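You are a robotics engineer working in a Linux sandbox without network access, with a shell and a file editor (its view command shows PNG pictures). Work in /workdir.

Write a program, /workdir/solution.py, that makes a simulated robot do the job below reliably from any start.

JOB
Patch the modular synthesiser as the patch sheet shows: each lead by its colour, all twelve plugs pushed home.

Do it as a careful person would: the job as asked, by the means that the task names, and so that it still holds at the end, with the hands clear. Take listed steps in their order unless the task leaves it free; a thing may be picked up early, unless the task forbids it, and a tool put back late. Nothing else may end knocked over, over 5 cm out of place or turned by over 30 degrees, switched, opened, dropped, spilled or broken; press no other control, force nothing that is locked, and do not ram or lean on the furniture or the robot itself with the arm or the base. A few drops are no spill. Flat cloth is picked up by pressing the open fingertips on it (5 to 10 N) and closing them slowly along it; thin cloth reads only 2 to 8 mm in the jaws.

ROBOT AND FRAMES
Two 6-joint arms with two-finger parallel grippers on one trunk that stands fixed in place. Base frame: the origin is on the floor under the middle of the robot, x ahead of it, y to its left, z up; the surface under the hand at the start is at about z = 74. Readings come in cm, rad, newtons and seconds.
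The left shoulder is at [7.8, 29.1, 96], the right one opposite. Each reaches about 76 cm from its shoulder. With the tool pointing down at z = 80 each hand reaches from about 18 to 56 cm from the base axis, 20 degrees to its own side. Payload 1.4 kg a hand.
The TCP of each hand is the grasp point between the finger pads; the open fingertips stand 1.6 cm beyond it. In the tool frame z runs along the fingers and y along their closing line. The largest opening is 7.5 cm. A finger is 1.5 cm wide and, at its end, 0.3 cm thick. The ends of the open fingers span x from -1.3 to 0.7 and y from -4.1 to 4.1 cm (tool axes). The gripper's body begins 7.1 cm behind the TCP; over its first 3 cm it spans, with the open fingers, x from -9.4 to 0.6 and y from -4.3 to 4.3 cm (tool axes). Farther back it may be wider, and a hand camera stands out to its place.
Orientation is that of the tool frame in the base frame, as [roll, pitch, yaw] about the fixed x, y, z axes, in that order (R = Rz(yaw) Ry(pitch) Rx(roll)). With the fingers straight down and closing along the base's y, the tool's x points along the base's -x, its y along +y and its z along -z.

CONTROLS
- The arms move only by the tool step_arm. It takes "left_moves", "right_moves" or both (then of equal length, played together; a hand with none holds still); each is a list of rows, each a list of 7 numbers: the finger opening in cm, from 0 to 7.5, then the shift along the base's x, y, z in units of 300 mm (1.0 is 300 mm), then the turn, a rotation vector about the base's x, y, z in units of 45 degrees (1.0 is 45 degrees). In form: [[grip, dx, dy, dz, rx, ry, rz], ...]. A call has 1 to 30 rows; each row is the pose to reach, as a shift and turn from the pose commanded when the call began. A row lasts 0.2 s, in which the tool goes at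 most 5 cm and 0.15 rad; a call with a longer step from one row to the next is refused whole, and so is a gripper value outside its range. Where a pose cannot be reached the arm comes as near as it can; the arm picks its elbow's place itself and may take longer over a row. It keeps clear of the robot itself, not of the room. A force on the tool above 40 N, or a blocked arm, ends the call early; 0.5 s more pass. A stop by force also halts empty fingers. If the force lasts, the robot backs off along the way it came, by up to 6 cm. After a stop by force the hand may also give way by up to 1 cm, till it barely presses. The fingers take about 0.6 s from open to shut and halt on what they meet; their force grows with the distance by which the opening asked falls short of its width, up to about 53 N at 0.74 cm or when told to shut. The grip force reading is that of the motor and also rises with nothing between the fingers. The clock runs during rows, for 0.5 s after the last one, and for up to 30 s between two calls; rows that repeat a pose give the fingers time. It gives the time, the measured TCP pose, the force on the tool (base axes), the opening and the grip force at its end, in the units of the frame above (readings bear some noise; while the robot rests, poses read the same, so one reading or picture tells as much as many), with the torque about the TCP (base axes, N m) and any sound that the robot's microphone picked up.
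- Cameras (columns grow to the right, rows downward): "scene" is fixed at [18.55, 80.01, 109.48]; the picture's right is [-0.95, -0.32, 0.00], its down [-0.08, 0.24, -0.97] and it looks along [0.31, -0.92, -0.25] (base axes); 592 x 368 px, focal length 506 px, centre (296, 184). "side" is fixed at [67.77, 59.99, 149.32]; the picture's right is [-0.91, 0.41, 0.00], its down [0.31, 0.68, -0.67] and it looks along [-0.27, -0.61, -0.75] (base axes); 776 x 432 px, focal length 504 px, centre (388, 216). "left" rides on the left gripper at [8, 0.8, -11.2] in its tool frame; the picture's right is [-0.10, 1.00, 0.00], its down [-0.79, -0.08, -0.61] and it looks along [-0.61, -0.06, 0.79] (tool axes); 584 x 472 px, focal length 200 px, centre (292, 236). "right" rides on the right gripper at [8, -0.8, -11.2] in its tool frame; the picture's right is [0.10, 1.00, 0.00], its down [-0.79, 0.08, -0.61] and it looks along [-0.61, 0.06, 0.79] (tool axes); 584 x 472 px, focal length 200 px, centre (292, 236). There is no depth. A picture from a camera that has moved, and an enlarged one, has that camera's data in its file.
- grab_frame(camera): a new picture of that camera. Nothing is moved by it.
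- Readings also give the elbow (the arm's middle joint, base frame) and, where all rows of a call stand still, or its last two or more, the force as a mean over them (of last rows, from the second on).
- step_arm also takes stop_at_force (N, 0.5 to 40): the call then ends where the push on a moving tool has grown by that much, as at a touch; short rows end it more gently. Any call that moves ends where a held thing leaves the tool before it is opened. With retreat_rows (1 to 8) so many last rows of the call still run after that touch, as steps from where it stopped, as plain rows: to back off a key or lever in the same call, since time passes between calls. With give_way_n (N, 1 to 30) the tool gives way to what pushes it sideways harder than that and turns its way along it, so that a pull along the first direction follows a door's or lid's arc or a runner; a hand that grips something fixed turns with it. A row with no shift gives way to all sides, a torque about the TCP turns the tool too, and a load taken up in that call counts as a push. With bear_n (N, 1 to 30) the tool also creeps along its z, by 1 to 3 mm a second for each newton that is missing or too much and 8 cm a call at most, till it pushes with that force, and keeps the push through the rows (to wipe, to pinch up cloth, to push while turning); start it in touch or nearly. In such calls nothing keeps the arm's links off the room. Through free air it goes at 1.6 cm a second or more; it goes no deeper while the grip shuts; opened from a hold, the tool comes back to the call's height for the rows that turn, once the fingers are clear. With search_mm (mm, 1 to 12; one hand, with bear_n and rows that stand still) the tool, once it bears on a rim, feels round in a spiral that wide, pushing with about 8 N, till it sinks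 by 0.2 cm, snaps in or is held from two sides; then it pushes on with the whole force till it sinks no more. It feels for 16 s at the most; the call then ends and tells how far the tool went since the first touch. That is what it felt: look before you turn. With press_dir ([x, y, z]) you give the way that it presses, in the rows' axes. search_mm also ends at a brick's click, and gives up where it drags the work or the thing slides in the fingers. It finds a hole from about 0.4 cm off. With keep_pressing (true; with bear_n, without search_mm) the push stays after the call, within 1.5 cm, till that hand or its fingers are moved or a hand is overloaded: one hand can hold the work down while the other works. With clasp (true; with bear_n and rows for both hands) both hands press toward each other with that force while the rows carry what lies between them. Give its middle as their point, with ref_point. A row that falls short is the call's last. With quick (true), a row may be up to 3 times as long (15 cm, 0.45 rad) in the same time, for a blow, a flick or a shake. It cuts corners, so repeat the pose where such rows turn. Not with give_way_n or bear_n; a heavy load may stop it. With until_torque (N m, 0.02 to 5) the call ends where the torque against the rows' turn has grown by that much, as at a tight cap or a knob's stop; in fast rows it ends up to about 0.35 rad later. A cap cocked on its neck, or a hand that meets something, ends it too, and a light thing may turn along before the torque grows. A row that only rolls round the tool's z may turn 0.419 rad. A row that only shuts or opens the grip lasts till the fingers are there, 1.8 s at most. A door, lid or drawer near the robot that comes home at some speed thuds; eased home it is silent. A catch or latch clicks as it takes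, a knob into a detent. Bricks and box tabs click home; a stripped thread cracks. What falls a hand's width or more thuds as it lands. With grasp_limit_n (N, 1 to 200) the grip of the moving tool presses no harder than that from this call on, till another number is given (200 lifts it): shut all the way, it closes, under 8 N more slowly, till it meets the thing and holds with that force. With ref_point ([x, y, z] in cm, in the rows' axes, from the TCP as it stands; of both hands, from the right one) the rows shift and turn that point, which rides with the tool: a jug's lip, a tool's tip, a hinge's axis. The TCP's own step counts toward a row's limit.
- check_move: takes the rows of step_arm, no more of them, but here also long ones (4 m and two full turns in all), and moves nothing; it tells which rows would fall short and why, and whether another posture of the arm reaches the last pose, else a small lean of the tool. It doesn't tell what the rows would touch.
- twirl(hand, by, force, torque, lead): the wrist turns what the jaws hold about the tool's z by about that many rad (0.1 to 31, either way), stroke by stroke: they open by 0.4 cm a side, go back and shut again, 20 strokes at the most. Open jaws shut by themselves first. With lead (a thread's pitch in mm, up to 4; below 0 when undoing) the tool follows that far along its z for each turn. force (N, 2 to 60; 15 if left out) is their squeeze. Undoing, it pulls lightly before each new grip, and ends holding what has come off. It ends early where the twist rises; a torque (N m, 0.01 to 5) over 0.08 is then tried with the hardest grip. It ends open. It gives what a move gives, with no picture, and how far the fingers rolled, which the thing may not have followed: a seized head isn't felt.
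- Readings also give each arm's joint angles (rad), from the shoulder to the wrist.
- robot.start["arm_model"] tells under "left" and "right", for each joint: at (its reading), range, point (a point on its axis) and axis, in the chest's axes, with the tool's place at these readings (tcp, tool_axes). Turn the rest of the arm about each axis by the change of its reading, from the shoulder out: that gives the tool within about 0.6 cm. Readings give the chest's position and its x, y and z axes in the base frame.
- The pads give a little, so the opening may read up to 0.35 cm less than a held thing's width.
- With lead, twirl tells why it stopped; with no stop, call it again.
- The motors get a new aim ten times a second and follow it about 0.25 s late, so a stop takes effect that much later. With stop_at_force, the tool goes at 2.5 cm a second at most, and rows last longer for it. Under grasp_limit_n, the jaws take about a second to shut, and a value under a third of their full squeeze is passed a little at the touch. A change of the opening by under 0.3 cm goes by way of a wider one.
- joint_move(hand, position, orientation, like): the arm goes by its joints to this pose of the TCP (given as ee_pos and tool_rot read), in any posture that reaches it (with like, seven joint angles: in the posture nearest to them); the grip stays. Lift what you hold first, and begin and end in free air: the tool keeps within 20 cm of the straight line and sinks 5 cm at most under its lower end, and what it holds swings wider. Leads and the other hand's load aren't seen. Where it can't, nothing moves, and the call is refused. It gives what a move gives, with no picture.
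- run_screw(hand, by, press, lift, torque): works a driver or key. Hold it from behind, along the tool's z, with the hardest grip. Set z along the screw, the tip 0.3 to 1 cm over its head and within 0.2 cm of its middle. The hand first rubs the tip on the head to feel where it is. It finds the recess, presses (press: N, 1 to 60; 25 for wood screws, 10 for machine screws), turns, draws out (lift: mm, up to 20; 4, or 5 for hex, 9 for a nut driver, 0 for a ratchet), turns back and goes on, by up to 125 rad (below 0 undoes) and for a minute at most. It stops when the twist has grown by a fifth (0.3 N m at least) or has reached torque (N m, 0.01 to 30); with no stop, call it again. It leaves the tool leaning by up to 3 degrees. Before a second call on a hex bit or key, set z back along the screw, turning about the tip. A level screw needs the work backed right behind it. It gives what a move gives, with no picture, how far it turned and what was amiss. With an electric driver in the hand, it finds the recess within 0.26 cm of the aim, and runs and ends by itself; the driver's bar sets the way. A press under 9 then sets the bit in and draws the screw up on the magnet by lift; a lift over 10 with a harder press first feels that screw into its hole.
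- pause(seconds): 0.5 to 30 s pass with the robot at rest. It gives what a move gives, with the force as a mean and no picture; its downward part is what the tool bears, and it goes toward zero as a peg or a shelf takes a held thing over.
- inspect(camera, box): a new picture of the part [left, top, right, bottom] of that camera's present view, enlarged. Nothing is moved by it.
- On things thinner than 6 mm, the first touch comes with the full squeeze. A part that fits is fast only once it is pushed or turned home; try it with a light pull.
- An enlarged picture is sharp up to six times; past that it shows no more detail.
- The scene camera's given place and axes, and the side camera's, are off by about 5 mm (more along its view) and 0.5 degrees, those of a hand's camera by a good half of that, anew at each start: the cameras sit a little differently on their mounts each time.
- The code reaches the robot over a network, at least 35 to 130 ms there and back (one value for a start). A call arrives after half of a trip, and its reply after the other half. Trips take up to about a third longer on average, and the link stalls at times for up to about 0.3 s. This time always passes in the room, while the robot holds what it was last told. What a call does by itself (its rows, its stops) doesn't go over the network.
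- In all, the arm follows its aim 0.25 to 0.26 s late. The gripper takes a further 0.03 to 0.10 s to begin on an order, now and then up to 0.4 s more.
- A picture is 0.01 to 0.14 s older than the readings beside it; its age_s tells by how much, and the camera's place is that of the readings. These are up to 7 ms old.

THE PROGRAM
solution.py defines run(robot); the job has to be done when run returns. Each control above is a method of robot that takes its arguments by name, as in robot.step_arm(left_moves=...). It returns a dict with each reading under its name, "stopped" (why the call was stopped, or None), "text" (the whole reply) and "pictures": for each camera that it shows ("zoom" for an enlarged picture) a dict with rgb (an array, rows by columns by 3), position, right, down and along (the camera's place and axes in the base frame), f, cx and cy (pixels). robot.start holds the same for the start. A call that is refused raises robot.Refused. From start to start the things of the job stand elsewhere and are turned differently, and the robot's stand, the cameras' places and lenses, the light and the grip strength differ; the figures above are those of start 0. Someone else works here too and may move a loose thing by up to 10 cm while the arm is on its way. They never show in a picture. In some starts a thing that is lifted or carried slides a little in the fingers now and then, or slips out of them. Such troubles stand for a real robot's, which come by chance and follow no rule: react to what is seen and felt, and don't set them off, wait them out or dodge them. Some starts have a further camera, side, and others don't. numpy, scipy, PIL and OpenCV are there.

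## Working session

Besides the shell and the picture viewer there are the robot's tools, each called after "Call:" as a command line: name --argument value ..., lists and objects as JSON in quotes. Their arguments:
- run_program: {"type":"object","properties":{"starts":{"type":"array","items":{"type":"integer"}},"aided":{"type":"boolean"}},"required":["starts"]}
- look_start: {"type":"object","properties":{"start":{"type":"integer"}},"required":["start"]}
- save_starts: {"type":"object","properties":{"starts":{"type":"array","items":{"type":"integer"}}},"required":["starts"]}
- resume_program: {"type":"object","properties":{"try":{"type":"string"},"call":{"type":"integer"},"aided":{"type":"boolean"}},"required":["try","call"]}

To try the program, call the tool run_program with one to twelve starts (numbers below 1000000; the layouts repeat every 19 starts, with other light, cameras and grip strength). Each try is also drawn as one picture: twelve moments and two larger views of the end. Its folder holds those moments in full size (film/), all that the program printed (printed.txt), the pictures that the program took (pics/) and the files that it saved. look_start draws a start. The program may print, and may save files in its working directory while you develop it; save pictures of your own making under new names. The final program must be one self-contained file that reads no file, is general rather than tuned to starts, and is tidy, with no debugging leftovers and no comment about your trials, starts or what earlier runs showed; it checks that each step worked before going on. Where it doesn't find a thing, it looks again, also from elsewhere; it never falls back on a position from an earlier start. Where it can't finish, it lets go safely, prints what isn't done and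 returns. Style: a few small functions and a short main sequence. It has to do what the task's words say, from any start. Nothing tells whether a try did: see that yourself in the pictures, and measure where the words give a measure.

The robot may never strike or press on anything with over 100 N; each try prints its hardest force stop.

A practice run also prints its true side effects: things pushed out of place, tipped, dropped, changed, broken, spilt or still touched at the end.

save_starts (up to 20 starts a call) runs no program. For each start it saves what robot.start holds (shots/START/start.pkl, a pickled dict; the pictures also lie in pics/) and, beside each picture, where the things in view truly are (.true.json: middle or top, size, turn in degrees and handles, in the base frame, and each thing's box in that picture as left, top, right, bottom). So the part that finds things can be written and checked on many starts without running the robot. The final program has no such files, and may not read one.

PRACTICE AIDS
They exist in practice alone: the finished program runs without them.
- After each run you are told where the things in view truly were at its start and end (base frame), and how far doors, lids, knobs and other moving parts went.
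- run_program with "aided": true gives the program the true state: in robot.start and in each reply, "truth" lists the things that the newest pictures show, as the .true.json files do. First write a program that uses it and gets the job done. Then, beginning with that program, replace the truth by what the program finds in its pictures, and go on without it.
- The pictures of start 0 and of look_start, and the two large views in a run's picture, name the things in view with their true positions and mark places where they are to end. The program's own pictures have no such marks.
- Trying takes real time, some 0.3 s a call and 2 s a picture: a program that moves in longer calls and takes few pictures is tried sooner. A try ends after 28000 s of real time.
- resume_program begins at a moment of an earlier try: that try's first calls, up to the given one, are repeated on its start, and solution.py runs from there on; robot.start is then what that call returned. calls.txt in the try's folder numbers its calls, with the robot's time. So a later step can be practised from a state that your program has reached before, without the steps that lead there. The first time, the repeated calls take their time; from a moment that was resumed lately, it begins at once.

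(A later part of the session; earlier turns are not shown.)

```bash
cd /workdir && ls && wc -l src/*.py && cat src/a_geom.py src/b_pic.py
```

```text
__pycache__
dev
notes.txt
old
pics
runs
shots
solution.py
src
start0
view
  175 src/a_geom.py
  192 src/b_pic.py
  181 src/b_plug.py
  213 src/c_arm.py
  268 src/d_plan.py
   50 src/dev.py
  143 src/e_find.py
  293 src/f_work.py
 1515 total
"""Patch the modular synthesiser as its patch sheet shows.

Lengths are in cm. Work is planned in the synth frame: the origin lies on the panel in the middle of the rear row
of jacks, x points to the rear, y to the left and z up.
"""
from contextlib import suppress
from dataclasses import dataclass, replace
from itertools import chain

import cv2
import numpy as np
from scipy.spatial.transform import Rotation

X, Y, Z = np.eye(3)
HANDS = ("left", "right")

# The patch: each lead's hue (degrees), length, and two jacks, in an order in which no plug bars the way to a later one.
LEADS = {"red": (1.5, 22, "SEQ PITCH", "OSC PITCH"), "yellow": (49, 28, "ENV GATE", "SEQ GATE"),
         "blue": (223.5, 32, "OSC PULSE", "FILTER IN"), "orange": (24, 22, "FILTER OUT", "AMP IN"),
         "green": (136, 24, "LFO SINE", "FILTER CUTOFF"), "purple": (264, 34, "ENV OUT", "AMP LEVEL")}

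# The synthesiser.
MODULES = {"SEQ": ("CLOCK", "PITCH", "GATE"), "OSC": ("PITCH", "PULSE", "SINE"), "ENV": ("GATE", "PEAK", "OUT"),
           "LFO": ("RESET", "RAMP", "SINE"), "FILTER": ("IN", "OUT", "CUTOFF"), "AMP": ("IN", "OUT", "LEVEL")}
JACKS = {f"{module} {name}": np.array([x, 17.5 - 7 * m + y, 0.0])
         for m, (module, names) in enumerate(MODULES.items())
         for name, (x, y) in zip(names, ((0, 1.75), (0, -1.75), (-3.4, 0)))}
DARK_MODULES = (0, 3)
PANEL_FRONT, PANEL_REAR = -5.52, 7.93
CASE = (-5.8, -22.3, -9), (8.1, 22.3, 0)
TABLE = -5.0
TABLE_HEIGHT = 74.0

# A plug's pose has z along the pin and its origin FACE behind the front face. The profile is the radius by z.
FACE, PIN_LENGTH, PLUG_RADIUS = 1.0, 1.4, 0.6
PLUG_PROFILE = ((-2.45, -2.4, -1.62, -1.6, -1.2, FACE), (0.2, 0.265, 0.38, 0.45, 0.6, 0.6))
LOOSE = 0.25  # a plug that stands higher than this above the panel is not home
ROUNDS = 1

# The arms.
SHOULDERS = {"left": np.array([6.0, 30.0, 96.0]), "right": np.array([6.0, -30.0, 96.0])}
SHOULDER_OFFSET, UPPER_ARM, FOREARM, FOREARM_BEND, WRIST_LINK = 2.0, 26.4, 25.225, 0.2402, 7.4
WRIST_TO_TCP = np.array([4.4, 0.0, 16.63])
FINGERTIP = np.array([0.125, 0.0, 1.6])
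JOINT_LOW = np.array([-2.5, -1.5, 0.4, -1.51, -1.35, -2.03])
JOINT_HIGH = np.array([2.5, 2.0, 3.02, 1.51, 1.35, 2.03])
SLACK = np.array([0.005, 0.0135, 0.009, 0.006, 0.008, 0.0065])  # rad by which friction keeps each joint behind its aim
STIFFNESS = np.array([8000, 8000, 8000, 1000, 1000, 1000])  # N cm / rad


# ---------------------------------------------------------------- geometry

def norm(v):
    return np.linalg.norm(v, axis=-1)


def unit(v):
    return v / (norm(v)[..., None] + 1e-12)


def dot(a, b):
    return (a * b).sum(-1)


def heading(angle):
    return np.stack([np.cos(angle), np.sin(angle), 0 * angle], -1)


def turn(rotvec):
    return Rotation.from_rotvec(rotvec).as_matrix()


def rotvec(R):
    return Rotation.from_matrix(R).as_rotvec()


@dataclass
class Pose:
    """A position and three axes (the columns of R), or a stack of such."""
    p: np.ndarray
    R: np.ndarray

    def __matmul__(self, other):
        return Pose(self.p + (self.R @ other.p[..., None])[..., 0], self.R @ other.R)

    def __getitem__(self, index):
        return Pose(self.p[index], self.R[index])

    def inverse(self):
        back = np.swapaxes(self.R, -1, -2)
        return Pose(-(back @ self.p[..., None])[..., 0], back)

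    def outer(self, points):
        return points @ np.swapaxes(self.R, -1, -2) + self.p[..., None, :]

    def inner(self, points):
        return (points - self.p[..., None, :]) @ self.R

    def shifted(self, by):
        p = self.p + by
        return Pose(p, np.broadcast_to(self.R, p.shape + (3,)))

    def twisted(self, twist):
        """Turned about its own position by twist[:3], then shifted by twist[3:]."""
        return Pose(self.p + twist[..., 3:], turn(twist[..., :3]) @ self.R)

    def twist_to(self, other):
        return np.concatenate([rotvec(other.R @ np.swapaxes(self.R, -1, -2)), other.p - self.p], -1)


def pointing(p, z):
    """Poses at p with their z along the given directions."""
    p, z = np.broadcast_arrays(p, unit(z))
    x = unit(np.cross(np.where(abs(z[..., 2:]) < 0.95, Z, X), z))
    return Pose(p, np.stack([x, np.cross(z, x), z], -1))


def aligned(plug, other):
    """The pose `other`, spun about its z to be as like `plug` as can be."""
    a, b = plug.R[:, 2], other.R[:, 2]
    return Pose(other.p, turn(unit(np.cross(a, b)) * np.arctan2(norm(np.cross(a, b)), a @ b)) @ plug.R)


def home_pose(jack):
    return pointing(JACKS[jack] + FACE * Z, -Z)


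def joint_angles(hand, tool):
    """The joint angles for tool poses in the base frame. Where one is out of reach, the arm comes out straight."""
    x, y, z = np.moveaxis(tool.R, -1, 0)
    wrist = tool.p - tool.R @ WRIST_TO_TCP - SHOULDERS[hand]
    swing = np.arctan2(wrist[..., 1], wrist[..., 0])
    out, side = heading(swing), heading(swing + np.pi / 2)
    pitch = np.arctan2(dot(z, out), z[..., 2]) % (2 * np.pi)
    hinge = np.sin(pitch)[..., None] * Z - np.cos(pitch)[..., None] * out
    r = norm(wrist[..., :2]) - SHOULDER_OFFSET - WRIST_LINK * np.sin(pitch)
    h = wrist[..., 2] - WRIST_LINK * np.cos(pitch)
    bend = np.arccos(np.clip((r * r + h * h - UPPER_ARM ** 2 - FOREARM ** 2) / (2 * UPPER_ARM * FOREARM), -1, 1))
    lift = np.arctan2(r, h) - np.arctan2(FOREARM * np.sin(bend), UPPER_ARM + FOREARM * np.cos(bend))
    return np.stack([swing, lift, bend + FOREARM_BEND, pitch - lift - bend - FOREARM_BEND,
                     np.arcsin(np.clip(dot(z, side), -1, 1)), np.arctan2(dot(y, hinge), -dot(x, hinge))], -1)


def joint_margin(q):
    return np.minimum(q - JOINT_LOW, JOINT_HIGH - q).min(-1)


def arm_chain(hand, q):
    """For joint angles: a point on each joint's axis, each axis, and the tool's pose, in the base frame."""
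    swing, lift, elbow, nod, yaw, roll = np.moveaxis(q[..., None], -2, 0)
    out, side = heading(swing[..., 0]), heading(swing[..., 0] + np.pi / 2)

    def link(pitch):
        return np.sin(pitch) * out + np.cos(pitch) * Z

    pitch = lift + elbow + nod
    steps = [SHOULDERS[hand] + 0 * out, SHOULDER_OFFSET * out, UPPER_ARM * link(lift),
             FOREARM * link(lift + elbow - FOREARM_BEND), WRIST_LINK * link(pitch), 0 * out]
    points = np.cumsum(np.stack(steps, -2), -2)
    hinge = link(pitch - np.pi / 2)
    z = np.cos(yaw) * link(pitch) + np.sin(yaw) * side
    x = np.sin(roll) * np.cross(hinge, z) - np.cos(roll) * hinge
    R = np.stack([x, np.cross(z, x), z], -1)
    axes = np.stack([Z + 0 * out, side, side, side, hinge, z], -2)
    return points, axes, Pose(points[..., -1, :] + R @ WRIST_TO_TCP, R)


def box_distance(points, low, high):
    beyond = np.maximum(np.float32(low) - points, points - np.float32(high))
    return norm(np.maximum(beyond, 0)) + np.minimum(beyond.max(-1), 0)


def grid(*axes):
    """Every combination of the values, one a row."""
    return np.stack(np.meshgrid(*axes, indexing="ij"), -1).reshape(-1, len(axes)).astype(float)

# ---------------------------------------------------------------- pictures

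@dataclass
class Picture:
    rgb: np.ndarray
    pose: Pose
    f: float
    centre: np.ndarray
    white: np.ndarray = 1.0

    @staticmethod
    def of(data):
        axes = Rotation.from_matrix(np.stack([data["right"], data["down"], data["along"]], 1)).as_matrix()
        return Picture(np.asarray(data["rgb"]), Pose(np.array(data["position"], float), axes), data["f"],
                       np.array([data["cx"], data["cy"]]))

    @property
    def size(self):
        return np.array(self.rgb.shape[1::-1])

    def pixels(self, points, pose=None):
        seen = (pose or self.pose).inner(points)
        return np.where(seen[..., 2:] > 1, self.centre + self.f * seen[..., :2] / np.maximum(seen[..., 2:], 1), -1e4)

    def rays(self, pixels):
        """The ways from the camera through pixels, each 1 cm deep."""
        return np.concatenate([(pixels - self.centre) / self.f, 1 + 0 * pixels[..., :1]], -1) @ self.pose.R.T

    def scale(self, point):
        """Pixels per cm at a point."""
        return self.f / dot(point - self.pose.p, self.pose.R[:, 2])

    def shows(self, pixels, border=0):
        return ((pixels > border) & (pixels < self.size - border)).all(-1)

    def normals(self, points, tangents, outward):
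        """The picture's unit normals to edges that run along `tangents`, on the side of `outward`."""
        here = self.pixels(points)
        normal = unit((self.pixels(points + 0.01 * tangents) - here)[:, ::-1] * [1, -1])
        return normal * np.sign(dot(self.pixels(points + 0.01 * outward) - here, normal))[:, None]


def sample(image, pixels):
    grid = (pixels.reshape(-1, pixels.shape[-2], 2) - 0.5).astype(np.float32)
    return cv2.remap(image, grid, None, cv2.INTER_LINEAR).reshape(pixels.shape[:-1] + image.shape[2:])


def blur(image, sigma):
    return cv2.GaussianBlur(image, (0, 0), sigma)


def nearest_edge(image, pixels, normals, reach, mask=None):
    """Along each normal, the place of the nearest strong rise of a grey image, and the rise there.

    With a mask, the image is in colour, and any change of it counts where the mask rises.
    """
    steps = np.arange(-reach - 1, reach + 1.1, 0.5)
    places = pixels[:, None] + steps[:, None] * normals[:, None]
    profile = sample(image, places)
    rise, steps, places = profile[:, 2:] - profile[:, :-2], steps[1:-1], places[:, 1:-1]
    if mask is not None:
        inside, outside = (sample(mask, places + gap * normals[:, None]) for gap in (3, -3))
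        rise = norm(rise) * np.clip(3 * (inside - outside), 0, 1)
    best = np.clip(np.argmax(rise * np.exp(-0.22 * (steps / reach) ** 2), 1), 1, len(steps) - 2)
    before, peak, after = (rise[np.arange(len(best)), best + k] for k in (-1, 0, 1))
    is_peak = (peak >= before) & (peak >= after)
    offset = steps[best] + is_peak * 0.25 * (before - after) / np.minimum(before - 2 * peak + after, -1e-6)
    return pixels + offset[:, None] * normals, np.maximum(peak, 0) * is_peak


def robust_fit(errors, x, prior, weights, tolerance):
    """Minimise errors(x), in pixels, with a Gaussian prior about 0; gives x, its covariance and the errors."""
    for _ in range(4):
        e = errors(x + np.vstack([0 * x, 1e-4 * np.eye(len(x))]))
        slope, e = (e[1:] - e[0]).T / 1e-4, e[0]
        w = 4 * weights / (1 + (e / tolerance) ** 2)
        covariance = np.linalg.inv(slope.T @ (slope * w[:, None]) + np.linalg.inv(prior))
        x = x - covariance @ (slope.T @ (w * e) + np.linalg.solve(prior, x))
    return x, covariance, e


def random_search(score, prior, blurs):
    """The offset with the best score(offsets, blur), sought among ever closer samples of a Gaussian prior."""
    rng, x, spread = np.random.default_rng(0), np.zeros(len(prior)), prior
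    for k, sigma in enumerate(blurs):
        samples = rng.multivariate_normal(x, spread, 500 if k else 2000)
        best = samples[np.argsort(-score(samples, sigma))[:25]]
        x = best[:8 if k else 1].mean(0)
        spread = 0.7 * (best - x).T @ (best - x) / len(best) + 0.2 * spread
    return x


# ---------------------------------------------------------------- seeing the panel

def panel_edges():
    """Points on the panel's edges, the direction to the brighter side of each, and its weight (1 for printed circles)."""
    edges = []

    def circle(x, y, radius, sign, count):
        edges.extend([*(np.array([x, y, 0]) + radius * e), *(sign * e), 1.0]
                     for e in heading(np.arange(count) * 2 * np.pi / count))

    for m in range(len(MODULES)):
        y, sign = 17.5 - 7 * m, -1 if m in DARK_MODULES else 1
        for x, dy in ((0, 1.75), (0, -1.75), (-3.4, 0)):
            circle(x, y + dy, 0.22, 1, 8)
            circle(x, y + dy, 0.53, sign, 12)
        for x, dy in ((7.5, 2.71), (7.5, -2.71), (-5.085, 2.71), (-5.085, -2.71)):
            circle(x, y + dy, 0.225, sign, 6)
        if sign > 0:
            edges.extend([PANEL_FRONT, y + dy, 0, *X, 0.7] for dy in np.arange(-3, 3.1, 0.5))
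            edges.extend([PANEL_REAR, y + dy, 0, *-X, 0.2] for dy in np.arange(-3, 3.1, 0.5))
    for y, sign in ((14, -1), (0, 1), (-7, -1), (-21, 1)):
        edges.extend([x, y, 0, *(sign * Y), 0.7] for x in np.arange(-5.2, 7.8, 0.4))
    edges = np.array(edges)
    return edges[:, :3], edges[:, 3:6], edges[:, 6]


def locate_camera(picture, prior):
    """The twist that corrects the picture's pose so that the panel's edges fit, with its covariance; or None."""
    points, brighter, weights = panel_edges()
    keep = picture.shows(picture.pixels(points), 4)
    if keep.sum() < 60:
        return None
    points, brighter, weights = points[keep], brighter[keep], weights[keep]
    normals = picture.normals(points, np.cross(brighter, Z), brighter)
    grey = np.log(picture.rgb.astype(np.float32).mean(2) + 25)

    def pixels(twists):
        return picture.pixels(points, picture.pose.twisted(twists))

    def score(twists, sigma):
        slope = np.dstack(np.gradient(blur(grey, sigma))[::-1]) * np.float32(2.5 * sigma)
        return dot(sample(slope / (norm(slope)[..., None] + 0.25), pixels(twists)), normals) @ weights

    doubt = np.median(pixels(np.random.default_rng(0).multivariate_normal(np.zeros(6), prior, 30)).std(0))
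    twist = random_search(score, prior, np.geomspace(max(1.5, doubt / 5), 1.2, 9 if doubt > 6 else 4))
    smooth = blur(grey, 0.8)
    for reach in (5, 3, 2, 2):
        found, rise = nearest_edge(smooth, pixels(twist), normals, reach)
        usable = (rise > 0.03) & picture.shows(found, 4)
        twist, covariance, errors = robust_fit(lambda t: dot(pixels(t) - found, normals), twist, 4 * prior,
                                               usable * weights * np.minimum(rise / 0.1, 1), reach / 4)
    fitting = usable & (abs(errors) < 0.8)
    circles = weights == 1
    note('panel', int(fitting[circles].sum()), int(circles.sum()), int(fitting[~circles].sum()), int((~circles).sum()), 'doubt %.1f' % doubt, np.degrees(twist[:3]), twist[3:])  # DEV
    if fitting[circles].sum() < max(30, 0.25 * circles.sum()):
        return None
    return twist, covariance



def flat_pose(x, y, yaw):
    return Pose(np.stack([x, y, 0 * x + TABLE_HEIGHT - TABLE], -1), turn(np.multiply.outer(yaw, Z)))


def likely_synth_poses(picture):
    """The poses in the base frame at which the picture best matches the modules' pattern of dark and light."""
    points = grid([-5, -2, 1.5, 7.3], np.arange(-20.1, 21, 1.75), [0])
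    pattern = np.where(np.isin((21 - points[:, 1]) // 7, DARK_MODULES), -1.0, 1.0)
    pattern = unit(pattern - pattern.mean())
    grey = blur(np.log(picture.rgb.astype(np.float32).mean(2) + 25), 1.0)

    def match(places):
        seen = sample(grey, picture.pixels(flat_pose(*places.T).outer(points)))
        seen -= seen.mean(1, keepdims=True)
        return seen @ pattern / (norm(seen) + 1)

    places = grid(np.arange(25, 80, 2), np.arange(-60, 60, 2), np.arange(-1.6, 1.6, 0.08))
    scores = np.concatenate([match(part) for part in np.array_split(places, 20)])
    for _ in range(3):
        rough = places[np.argmax(scores)]
        scores[norm((places - rough) / [6, 6, 0.3]) < 1] = -1
        yield flat_pose(*rough + random_search(lambda by, _: match(rough + by), np.diag([1, 1, 0.04]) ** 2, range(4)))


def placement_doubt(picture):
    """The covariance of a picture's twist while the synth's pose is known only roughly."""
    lever = np.eye(6)
    lever[3:, :3] = np.cross(np.eye(3), picture.pose.p).T
    return lever @ np.diag([0.008, 0.008, 0.02, 0.6, 0.8, 0.6]) ** 2 @ lever.T


def grey_tint(picture):
    """The tint with which the picture shows the grey table and the panel."""
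    points = grid(np.arange(-21, 8), np.arange(-21, 22), [0])
    points[points[:, 0] < -6, 2] = TABLE
    pixels = picture.pixels(points)
    colours = sample(picture.rgb, pixels[picture.shows(pixels)]) + 1.0
    colours = colours[colours.min(1) >= np.median(colours.min(1))]
    return np.median(colours / colours.mean(1, keepdims=True), 0)
```

```bash
cd /workdir && cat src/f_work.py
```

```text
# ---------------------------------------------------------------- handling plugs

def choose_grip(rig, colour, plugs):
    """The best grip on one of the plugs, and the jack it goes to; no jack if it must first be laid down elsewhere."""
    def worth(grip, jack=None):
        moved = norm(grip.plug.p - JACKS[jack]) - min(norm(plug.p - JACKS[jack]) for plug in plugs) if jack else 15
        crossed = jack and grip.plug.R[1, 2] * (JACKS[jack][1] - np.mean([JACKS[other][1] for other in jacks])) < 0
        return (grip.merit + 1.2 * (grip.arm is rig.busy) - 0.12 * moved - 1.5 * bool(crossed)
                + rig.random.normal(0, 0.6 * rig.failures))

    jacks = [jack for jack in LEADS[colour][2:] if jack not in rig.seated]
    if len(jacks) == 2 and any(plug.p[0] > 2 for plug in plugs):
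        jacks = []  # a lead behind the jacks is first brought to the front
    choices = [(worth(grip, jack), grip, jack) for arm in rig.arms for jack in jacks
               for grip in inserting_grips(arm, plugs, jack) if grip]
    if max((merit for merit, _, _ in choices), default=0) < 3 or rig.failures > 1:
        choices += [(worth(grip), grip, None) for arm in rig.arms for plug in plugs for grip in carrying_grips(arm, plug)]
    for merit, grip, jack in sorted(choices, key=lambda c: -c[0])[:3]: note('  choice %.1f' % merit, grip.text, jack, grip.plug.p)  # DEV
    if not choices:
        raise Trouble(f"the {colour} plug can't be gripped where it lies")
    return max(choices, key=lambda choice: choice[0])[1:]


def approach(grip):
    """Stop short of a plug with the jaws open, and look."""
    arm = grip.arm
    if not arm.looks:
        survey(arm.rig, np.array(list(JACKS.values())), np.array([-14, grip.plug.p[1] / 2, 24]), [arm])
    arm.opening = grip.opening
    go(arm, within_reach(arm, grip.tool, 5 * grip.back), stand=stand_behind(grip.plug))
    arm.look()


def take(grip, plug):
    """Close the jaws on a plug, whose pose may differ a little from the grip's."""
    arm = grip.arm
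    tool = aligned(grip.plug, plug) @ grip.plug.inverse() @ grip.tool
    arm.settle(tool.shifted(1.5 * grip.back), 0.3, 2)
    arm.settle(tool, 0.2, 2)
    width = arm.set_opening(0)
    note('width', width)  # DEV
    watch(arm.rig, plug.p, 7, 'took')  # DEV
    arm.grip = grip
    if abs(width - grip.width) > 0.27:
        release(arm, 4 * grip.back)
        raise Trouble("the jaws didn't close on the plug alone")


def release(arm, away):
    arm.set_opening(OPEN)
    arm.grip = None
    arm.move(within_reach(arm, arm.pose(), away))


def pick_up(rig, colour):
    """Find a loose plug of a lead and lift it; gives the grip and the jack, as choose_grip does."""
    plugs = find_loose_plugs(rig, colour)
    for leeway in (1, 1.7, 2.4):
        grip, jack = choose_grip(rig, colour, plugs)
        approach(grip)
        plug = locate_plug(grip.arm, colour, grip.plug, seen_before=True)
        if not plug:
            break
        report(rig, colour, 'close', plug)  # DEV
        if norm(plug.p - grip.plug.p) < 1.2 * leeway and norm(plug.R[:, 2] - grip.plug.R[:, 2]) < 0.17 * leeway:
            take(grip, plug)
            grip.arm.move(within_reach(grip.arm, grip.arm.pose(), 4 * grip.back))
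            return grip, jack
        plugs = [plug]
    raise Trouble(f"the {colour} plug isn't where it was seen")


def trail(arm, length, goal, pin):
    """Lift a whole lead clear of the synth, set its end down, and draw it out along `pin` toward the tool pose `goal`."""
    here, top = arm.pose(), length + 15
    rise = np.array([min(here.p[0], 12), here.p[1], top]) - here.p
    way = [here.shifted(share * rise) for share in (0.25, 0.5, 1)]
    way += [goal.shifted(height * Z - share * (length + 3) * pin)
            for share, height in ((1, top - goal.p[2]), (1, length + 2), (0.45, 0.8 * length), (0.1, 0.35 * length))]
    way = [tipped_to_reach(arm, tool) for tool in way]
    arm.follow(way[:4], speed=3)
    watch(arm.rig, arm.pose().p - 15 * Z, 25, 'hang')  # DEV
    arm.follow(way[4:], speed=2.5)
    watch(arm.rig, goal.p - 10 * pin, 25, 'trail')  # DEV


def tether(rig, colour):
    """For a lead with one plug in: the place and the length within which its other plug must stay."""
    return next(((JACKS[jack] + 3 * Z, LEADS[colour][1] - 2) for jack in rig.jacks_of(colour)), None)


def lay_down(grip, colour):
    """Lay the held plug where it can be taken again for inserting."""
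    arm, limit, place = grip.arm, tether(grip.arm.rig, colour), best_place(grip, colour)
    if not place:
        raise Trouble(f"there is no place to lay the {colour} plug")
    tool = place @ grip.held.inverse()
    if not limit:
        trail(arm, LEADS[colour][1], tool, place.R[:, 2])
    go(arm, within_reach(arm, tool, 2.5 * Z), tether=limit)
    arm.settle(tool.shifted(0.1 * Z), 0.2, 2)
    release(arm, 5 * Z)
    watch(arm.rig, place.p, 20, 'laid')  # DEV


def hover_over(grip, colour, jack):
    """Carry the held plug over a jack and see how it sits in the jaws; gives its pose when home."""
    arm, rig = grip.arm, grip.arm.rig
    home = best_seat(arm, grip.held, jack)[0]
    for height in (4, 8, 6):
        tool = home @ grip.held.inverse()
        go(arm, tool.shifted(max(4.5, height - arm.camera(tool).p[2]) * Z), tether=tether(rig, colour))
        if arm.look()[1]:
            break
    else:
        raise Trouble(f"{jack} isn't in view")
    plug = arm.pose() @ grip.held
    covariance = held_spread(arm.pose(), plug)
    fit = fit_plug(arm.zoom(plug.p, 2.8), colour, plug, covariance, BESIDE_JAWS)
    if fit.shows(6):
        grip.held, covariance = arm.pose().inverse() @ fit.plug, 2 * fit.covariance + spread(0.01, 0.05)
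    report(rig, colour, 'in hand' if fit.shows(6) else 'NOT SEEN in hand', fit.plug)  # DEV
    arm.move(aligned(fit.plug, home).shifted(2.5 * Z) @ grip.held.inverse())
    plug = fit_from_side(rig, colour, arm.pose() @ grip.held, covariance)
    report(rig, colour, 'from side', plug)  # DEV
    grip.held, home = arm.pose().inverse() @ plug, aligned(plug, home)
    gap = clearances(arm, (home @ grip.held.inverse())[None], spare=jack)[0, TIPS:].min()
    note('held phi %.0f gap %.2f' % (np.degrees(np.arctan2(grip.held.R[0, 2], grip.held.R[2, 2])), gap), grip.held.inner(FINGERTIP[None])[0])  # DEV
    if abs(arm.width() - grip.width) > 0.3 or gap < -0.3:
        raise Trouble(f"the {colour} plug has slipped in the jaws")
    return home


def pin_offset(arm, home):
    """Where the held plug's tip is, from its place when the plug is at `home`."""
    tip = (FACE + PIN_LENGTH) * Z[None]
    return ((arm.pose() @ arm.grip.held).outer(tip) - home.outer(tip))[0]


def enter(arm, home, reach=0.45, sway=0.5, force=3, count=18, period=6, tries=3, jitter=0):
    """Rub the held plug's pin over the jack in which it is to be at `home`; tells whether it went in."""
    tool, bias = home @ arm.grip.held.inverse(), np.zeros(3)
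    ahead = unit(tool.R[:, 2] * [1, 1, 0])
    rubbing = (np.outer(np.linspace(-reach, 1.4 * reach, count + 1), ahead)
               + np.outer(sway * np.sin(np.arange(count + 1) * 2 * np.pi / period), np.cross(Z, ahead)))
    way = np.vstack([rubbing[0] + 1.55 * Z, rubbing[0] + 1.35 * Z, rubbing + 1.3 * Z])
    push = np.outer(np.minimum(np.arange(len(way)) / 2, 1), arm.pushing_aim(tool, force) - arm.joints_for(tool))
    F = np.stack([ahead, np.cross(Z, ahead), Z])  # DEV
    for k in range(tries):
        aside = arm.rig.random.normal(0, jitter * (k > 0), 3) * [1, 1, 0]
        if k:
            arm.move(tool.shifted(bias + aside + rubbing[0] + 2.5 * Z))
        arm.settle(tool.shifted(bias + aside + rubbing[0] + 1.8 * Z), 0.2, 2)
        e0 = pin_offset(arm, home) - bias - aside - rubbing[0]  # DEV
        arm.play(arm.leading(arm.joints_for(tool.shifted(bias + aside + way))) + push)
        rubbed = pin_offset(arm, home)
        here = replace(tool, p=arm.pose().p - 0.2 * Z)
        arm.steer([arm.pushing_aim(here, 9)], 1.5, 1)
        note('  CYCLE', k, F @ e0, F @ rubbed, F @ pin_offset(arm, home))  # DEV
        dump(dict(kind='cycle', k=k, e0=F @ e0, e1=F @ rubbed, e2=F @ pin_offset(arm, home), bias=F @ bias, aside=F @ aside, F=F, clock=arm.rig.state['clock'], hand=arm.hand))  # DEV
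        if pin_offset(arm, home)[2] < 0.75:
            return True
        bias += 0.6 * (reach * ahead + aside - rubbed) * [1, 1, 0]
    return False


def push_home(arm, tool, force):
    """Push the held plug down its jack; tells whether it snapped in."""
    snaps = arm.rig.snaps
    tool = replace(tool, p=np.r_[arm.pose().p[:2], tool.p[2] + 0.25])
    arm.steer([arm.pushing_aim(tool, force)], speed=3, hold=2)
    note('  pushed', arm.pose().p - tool.p + 0.25 * Z, arm.rig.state[arm.hand + '_ft_force'], arm.rig.snaps - snaps)  # DEV
    arm.steer([arm.pushing_aim(replace(tool, p=arm.pose().p), 1)])
    return arm.rig.snaps > snaps


def leave_plug(arm):
    release(arm, -6 * unit(arm.pose().R[:, 2] * [1, 1, 0.7]))


def insert(grip, colour, jack):
    """Put the held plug into a jack and let go of it."""
    arm, rig = grip.arm, grip.arm.rig
    snaps = rig.snaps
    for _ in range(2):
        home = hover_over(grip, colour, jack)
        tool = home @ grip.held.inverse()
        if enter(arm, home):
            rig.seated[jack] = colour
            push_home(arm, tool, 20)
            leave_plug(arm)
            watch(rig, JACKS[jack] + [-4, 0, 2], 14, 'left')  # DEV
            report(rig, colour, 'SEATED ' + jack, home)  # DEV
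            if rig.snaps == snaps:
                press_again(rig, jack, 0.5)
            return
        arm.move(tool.shifted(4 * Z))
    raise Trouble(f"the {colour} plug doesn't enter {jack}")


def press_again(rig, jack, height):
    """Take hold of a plug that stands `height` above home in its jack, and push it home."""
    plug = home_pose(jack).shifted(height * Z)
    grips = [grip for arm in rig.arms for grip in inserting_grips(arm, [plug], jack, spare=jack) if grip]
    if not grips:
        raise Trouble(f"the plug in {jack} can't be reached")
    grip = max(grips, key=lambda grip: grip.merit + 1.2 * (grip.arm is rig.busy))
    note('AGAIN', jack, grip.text)  # DEV
    approach(grip)
    take(grip, plug)
    grip.arm.grip = None
    push_home(grip.arm, grip.arm.pose().shifted(-height * Z), 28)
    leave_plug(grip.arm)


# ---------------------------------------------------------------- the job

def plug_in(rig, colour):
    """Plug in one more end of a lead, or lay it where that can be done."""
    grip, jack = pick_up(rig, colour)
    if jack:
        insert(grip, colour, jack)
    else:
        lay_down(grip, colour)


def let_go(rig, colour):
    """After trouble: lay down what is held and open the jaws; after more, see that the synth is where it was."""
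    arm = rig.busy
    if arm and arm.grip and arm.width() > 0.2:
        with suppress(Trouble, rig.robot.Refused):
            lay_down(arm.grip, colour)
    if arm and arm.opening < OPEN:
        with suppress(Trouble, rig.robot.Refused):
            release(arm, 3 * Z - 3 * arm.pose().R[:, 2])
    if rig.failures == 2:
        with suppress(Trouble, rig.robot.Refused):
            find_synth(rig)


def attempt(step, rig, colour, *arguments):
    try:
        step(rig, *arguments)
        rig.failures = 0
    except (Trouble, rig.robot.Refused) as trouble:
        print(f"{colour}: {trouble}")
        watch(rig, np.array([-6, 0, 0]), 25, 'trouble')  # DEV
        rig.failures += 1
        let_go(rig, colour)


def patch(rig):
    for colour in LEADS:
        for _ in range(7):
            if len(rig.jacks_of(colour)) < 2 and rig.failures < 4:
                note('=====', colour, len(rig.jacks_of(colour)))  # DEV
                attempt(plug_in, rig, colour, colour)
        rig.failures = 0


def check(rig):
    """Look at every plug, and press on those that stand high; gives the jacks that were not in order."""
    faulty = [jack for _, _, *jacks in LEADS.values() for jack in jacks if jack not in rig.seated]
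    for jack, height in plug_heights(rig).items():
        if height is None:
            del rig.seated[jack]
        elif height > LOOSE:
            attempt(press_again, rig, rig.seated[jack], jack, height)
        else:
            continue
        faulty.append(jack)
    return faulty


def run(robot):
    rig = Rig(robot)
    RIG.append(rig)  # DEV
    for arm in rig.arms:
        park(arm)
    if not any(find_synth(rig) for _ in range(3)):
        return print("Nothing is patched: the synthesiser isn't in view.")
    faulty = list(JACKS)
    for _ in range(ROUNDS):
        patch(rig)
        with suppress(Trouble, robot.Refused):
            faulty = check(rig)
        if not faulty:
            break
    if rig.busy:
        park(rig.busy)
    print("Not sure to be home: " + ", ".join(faulty) if faulty else "All twelve plugs are home.")
```

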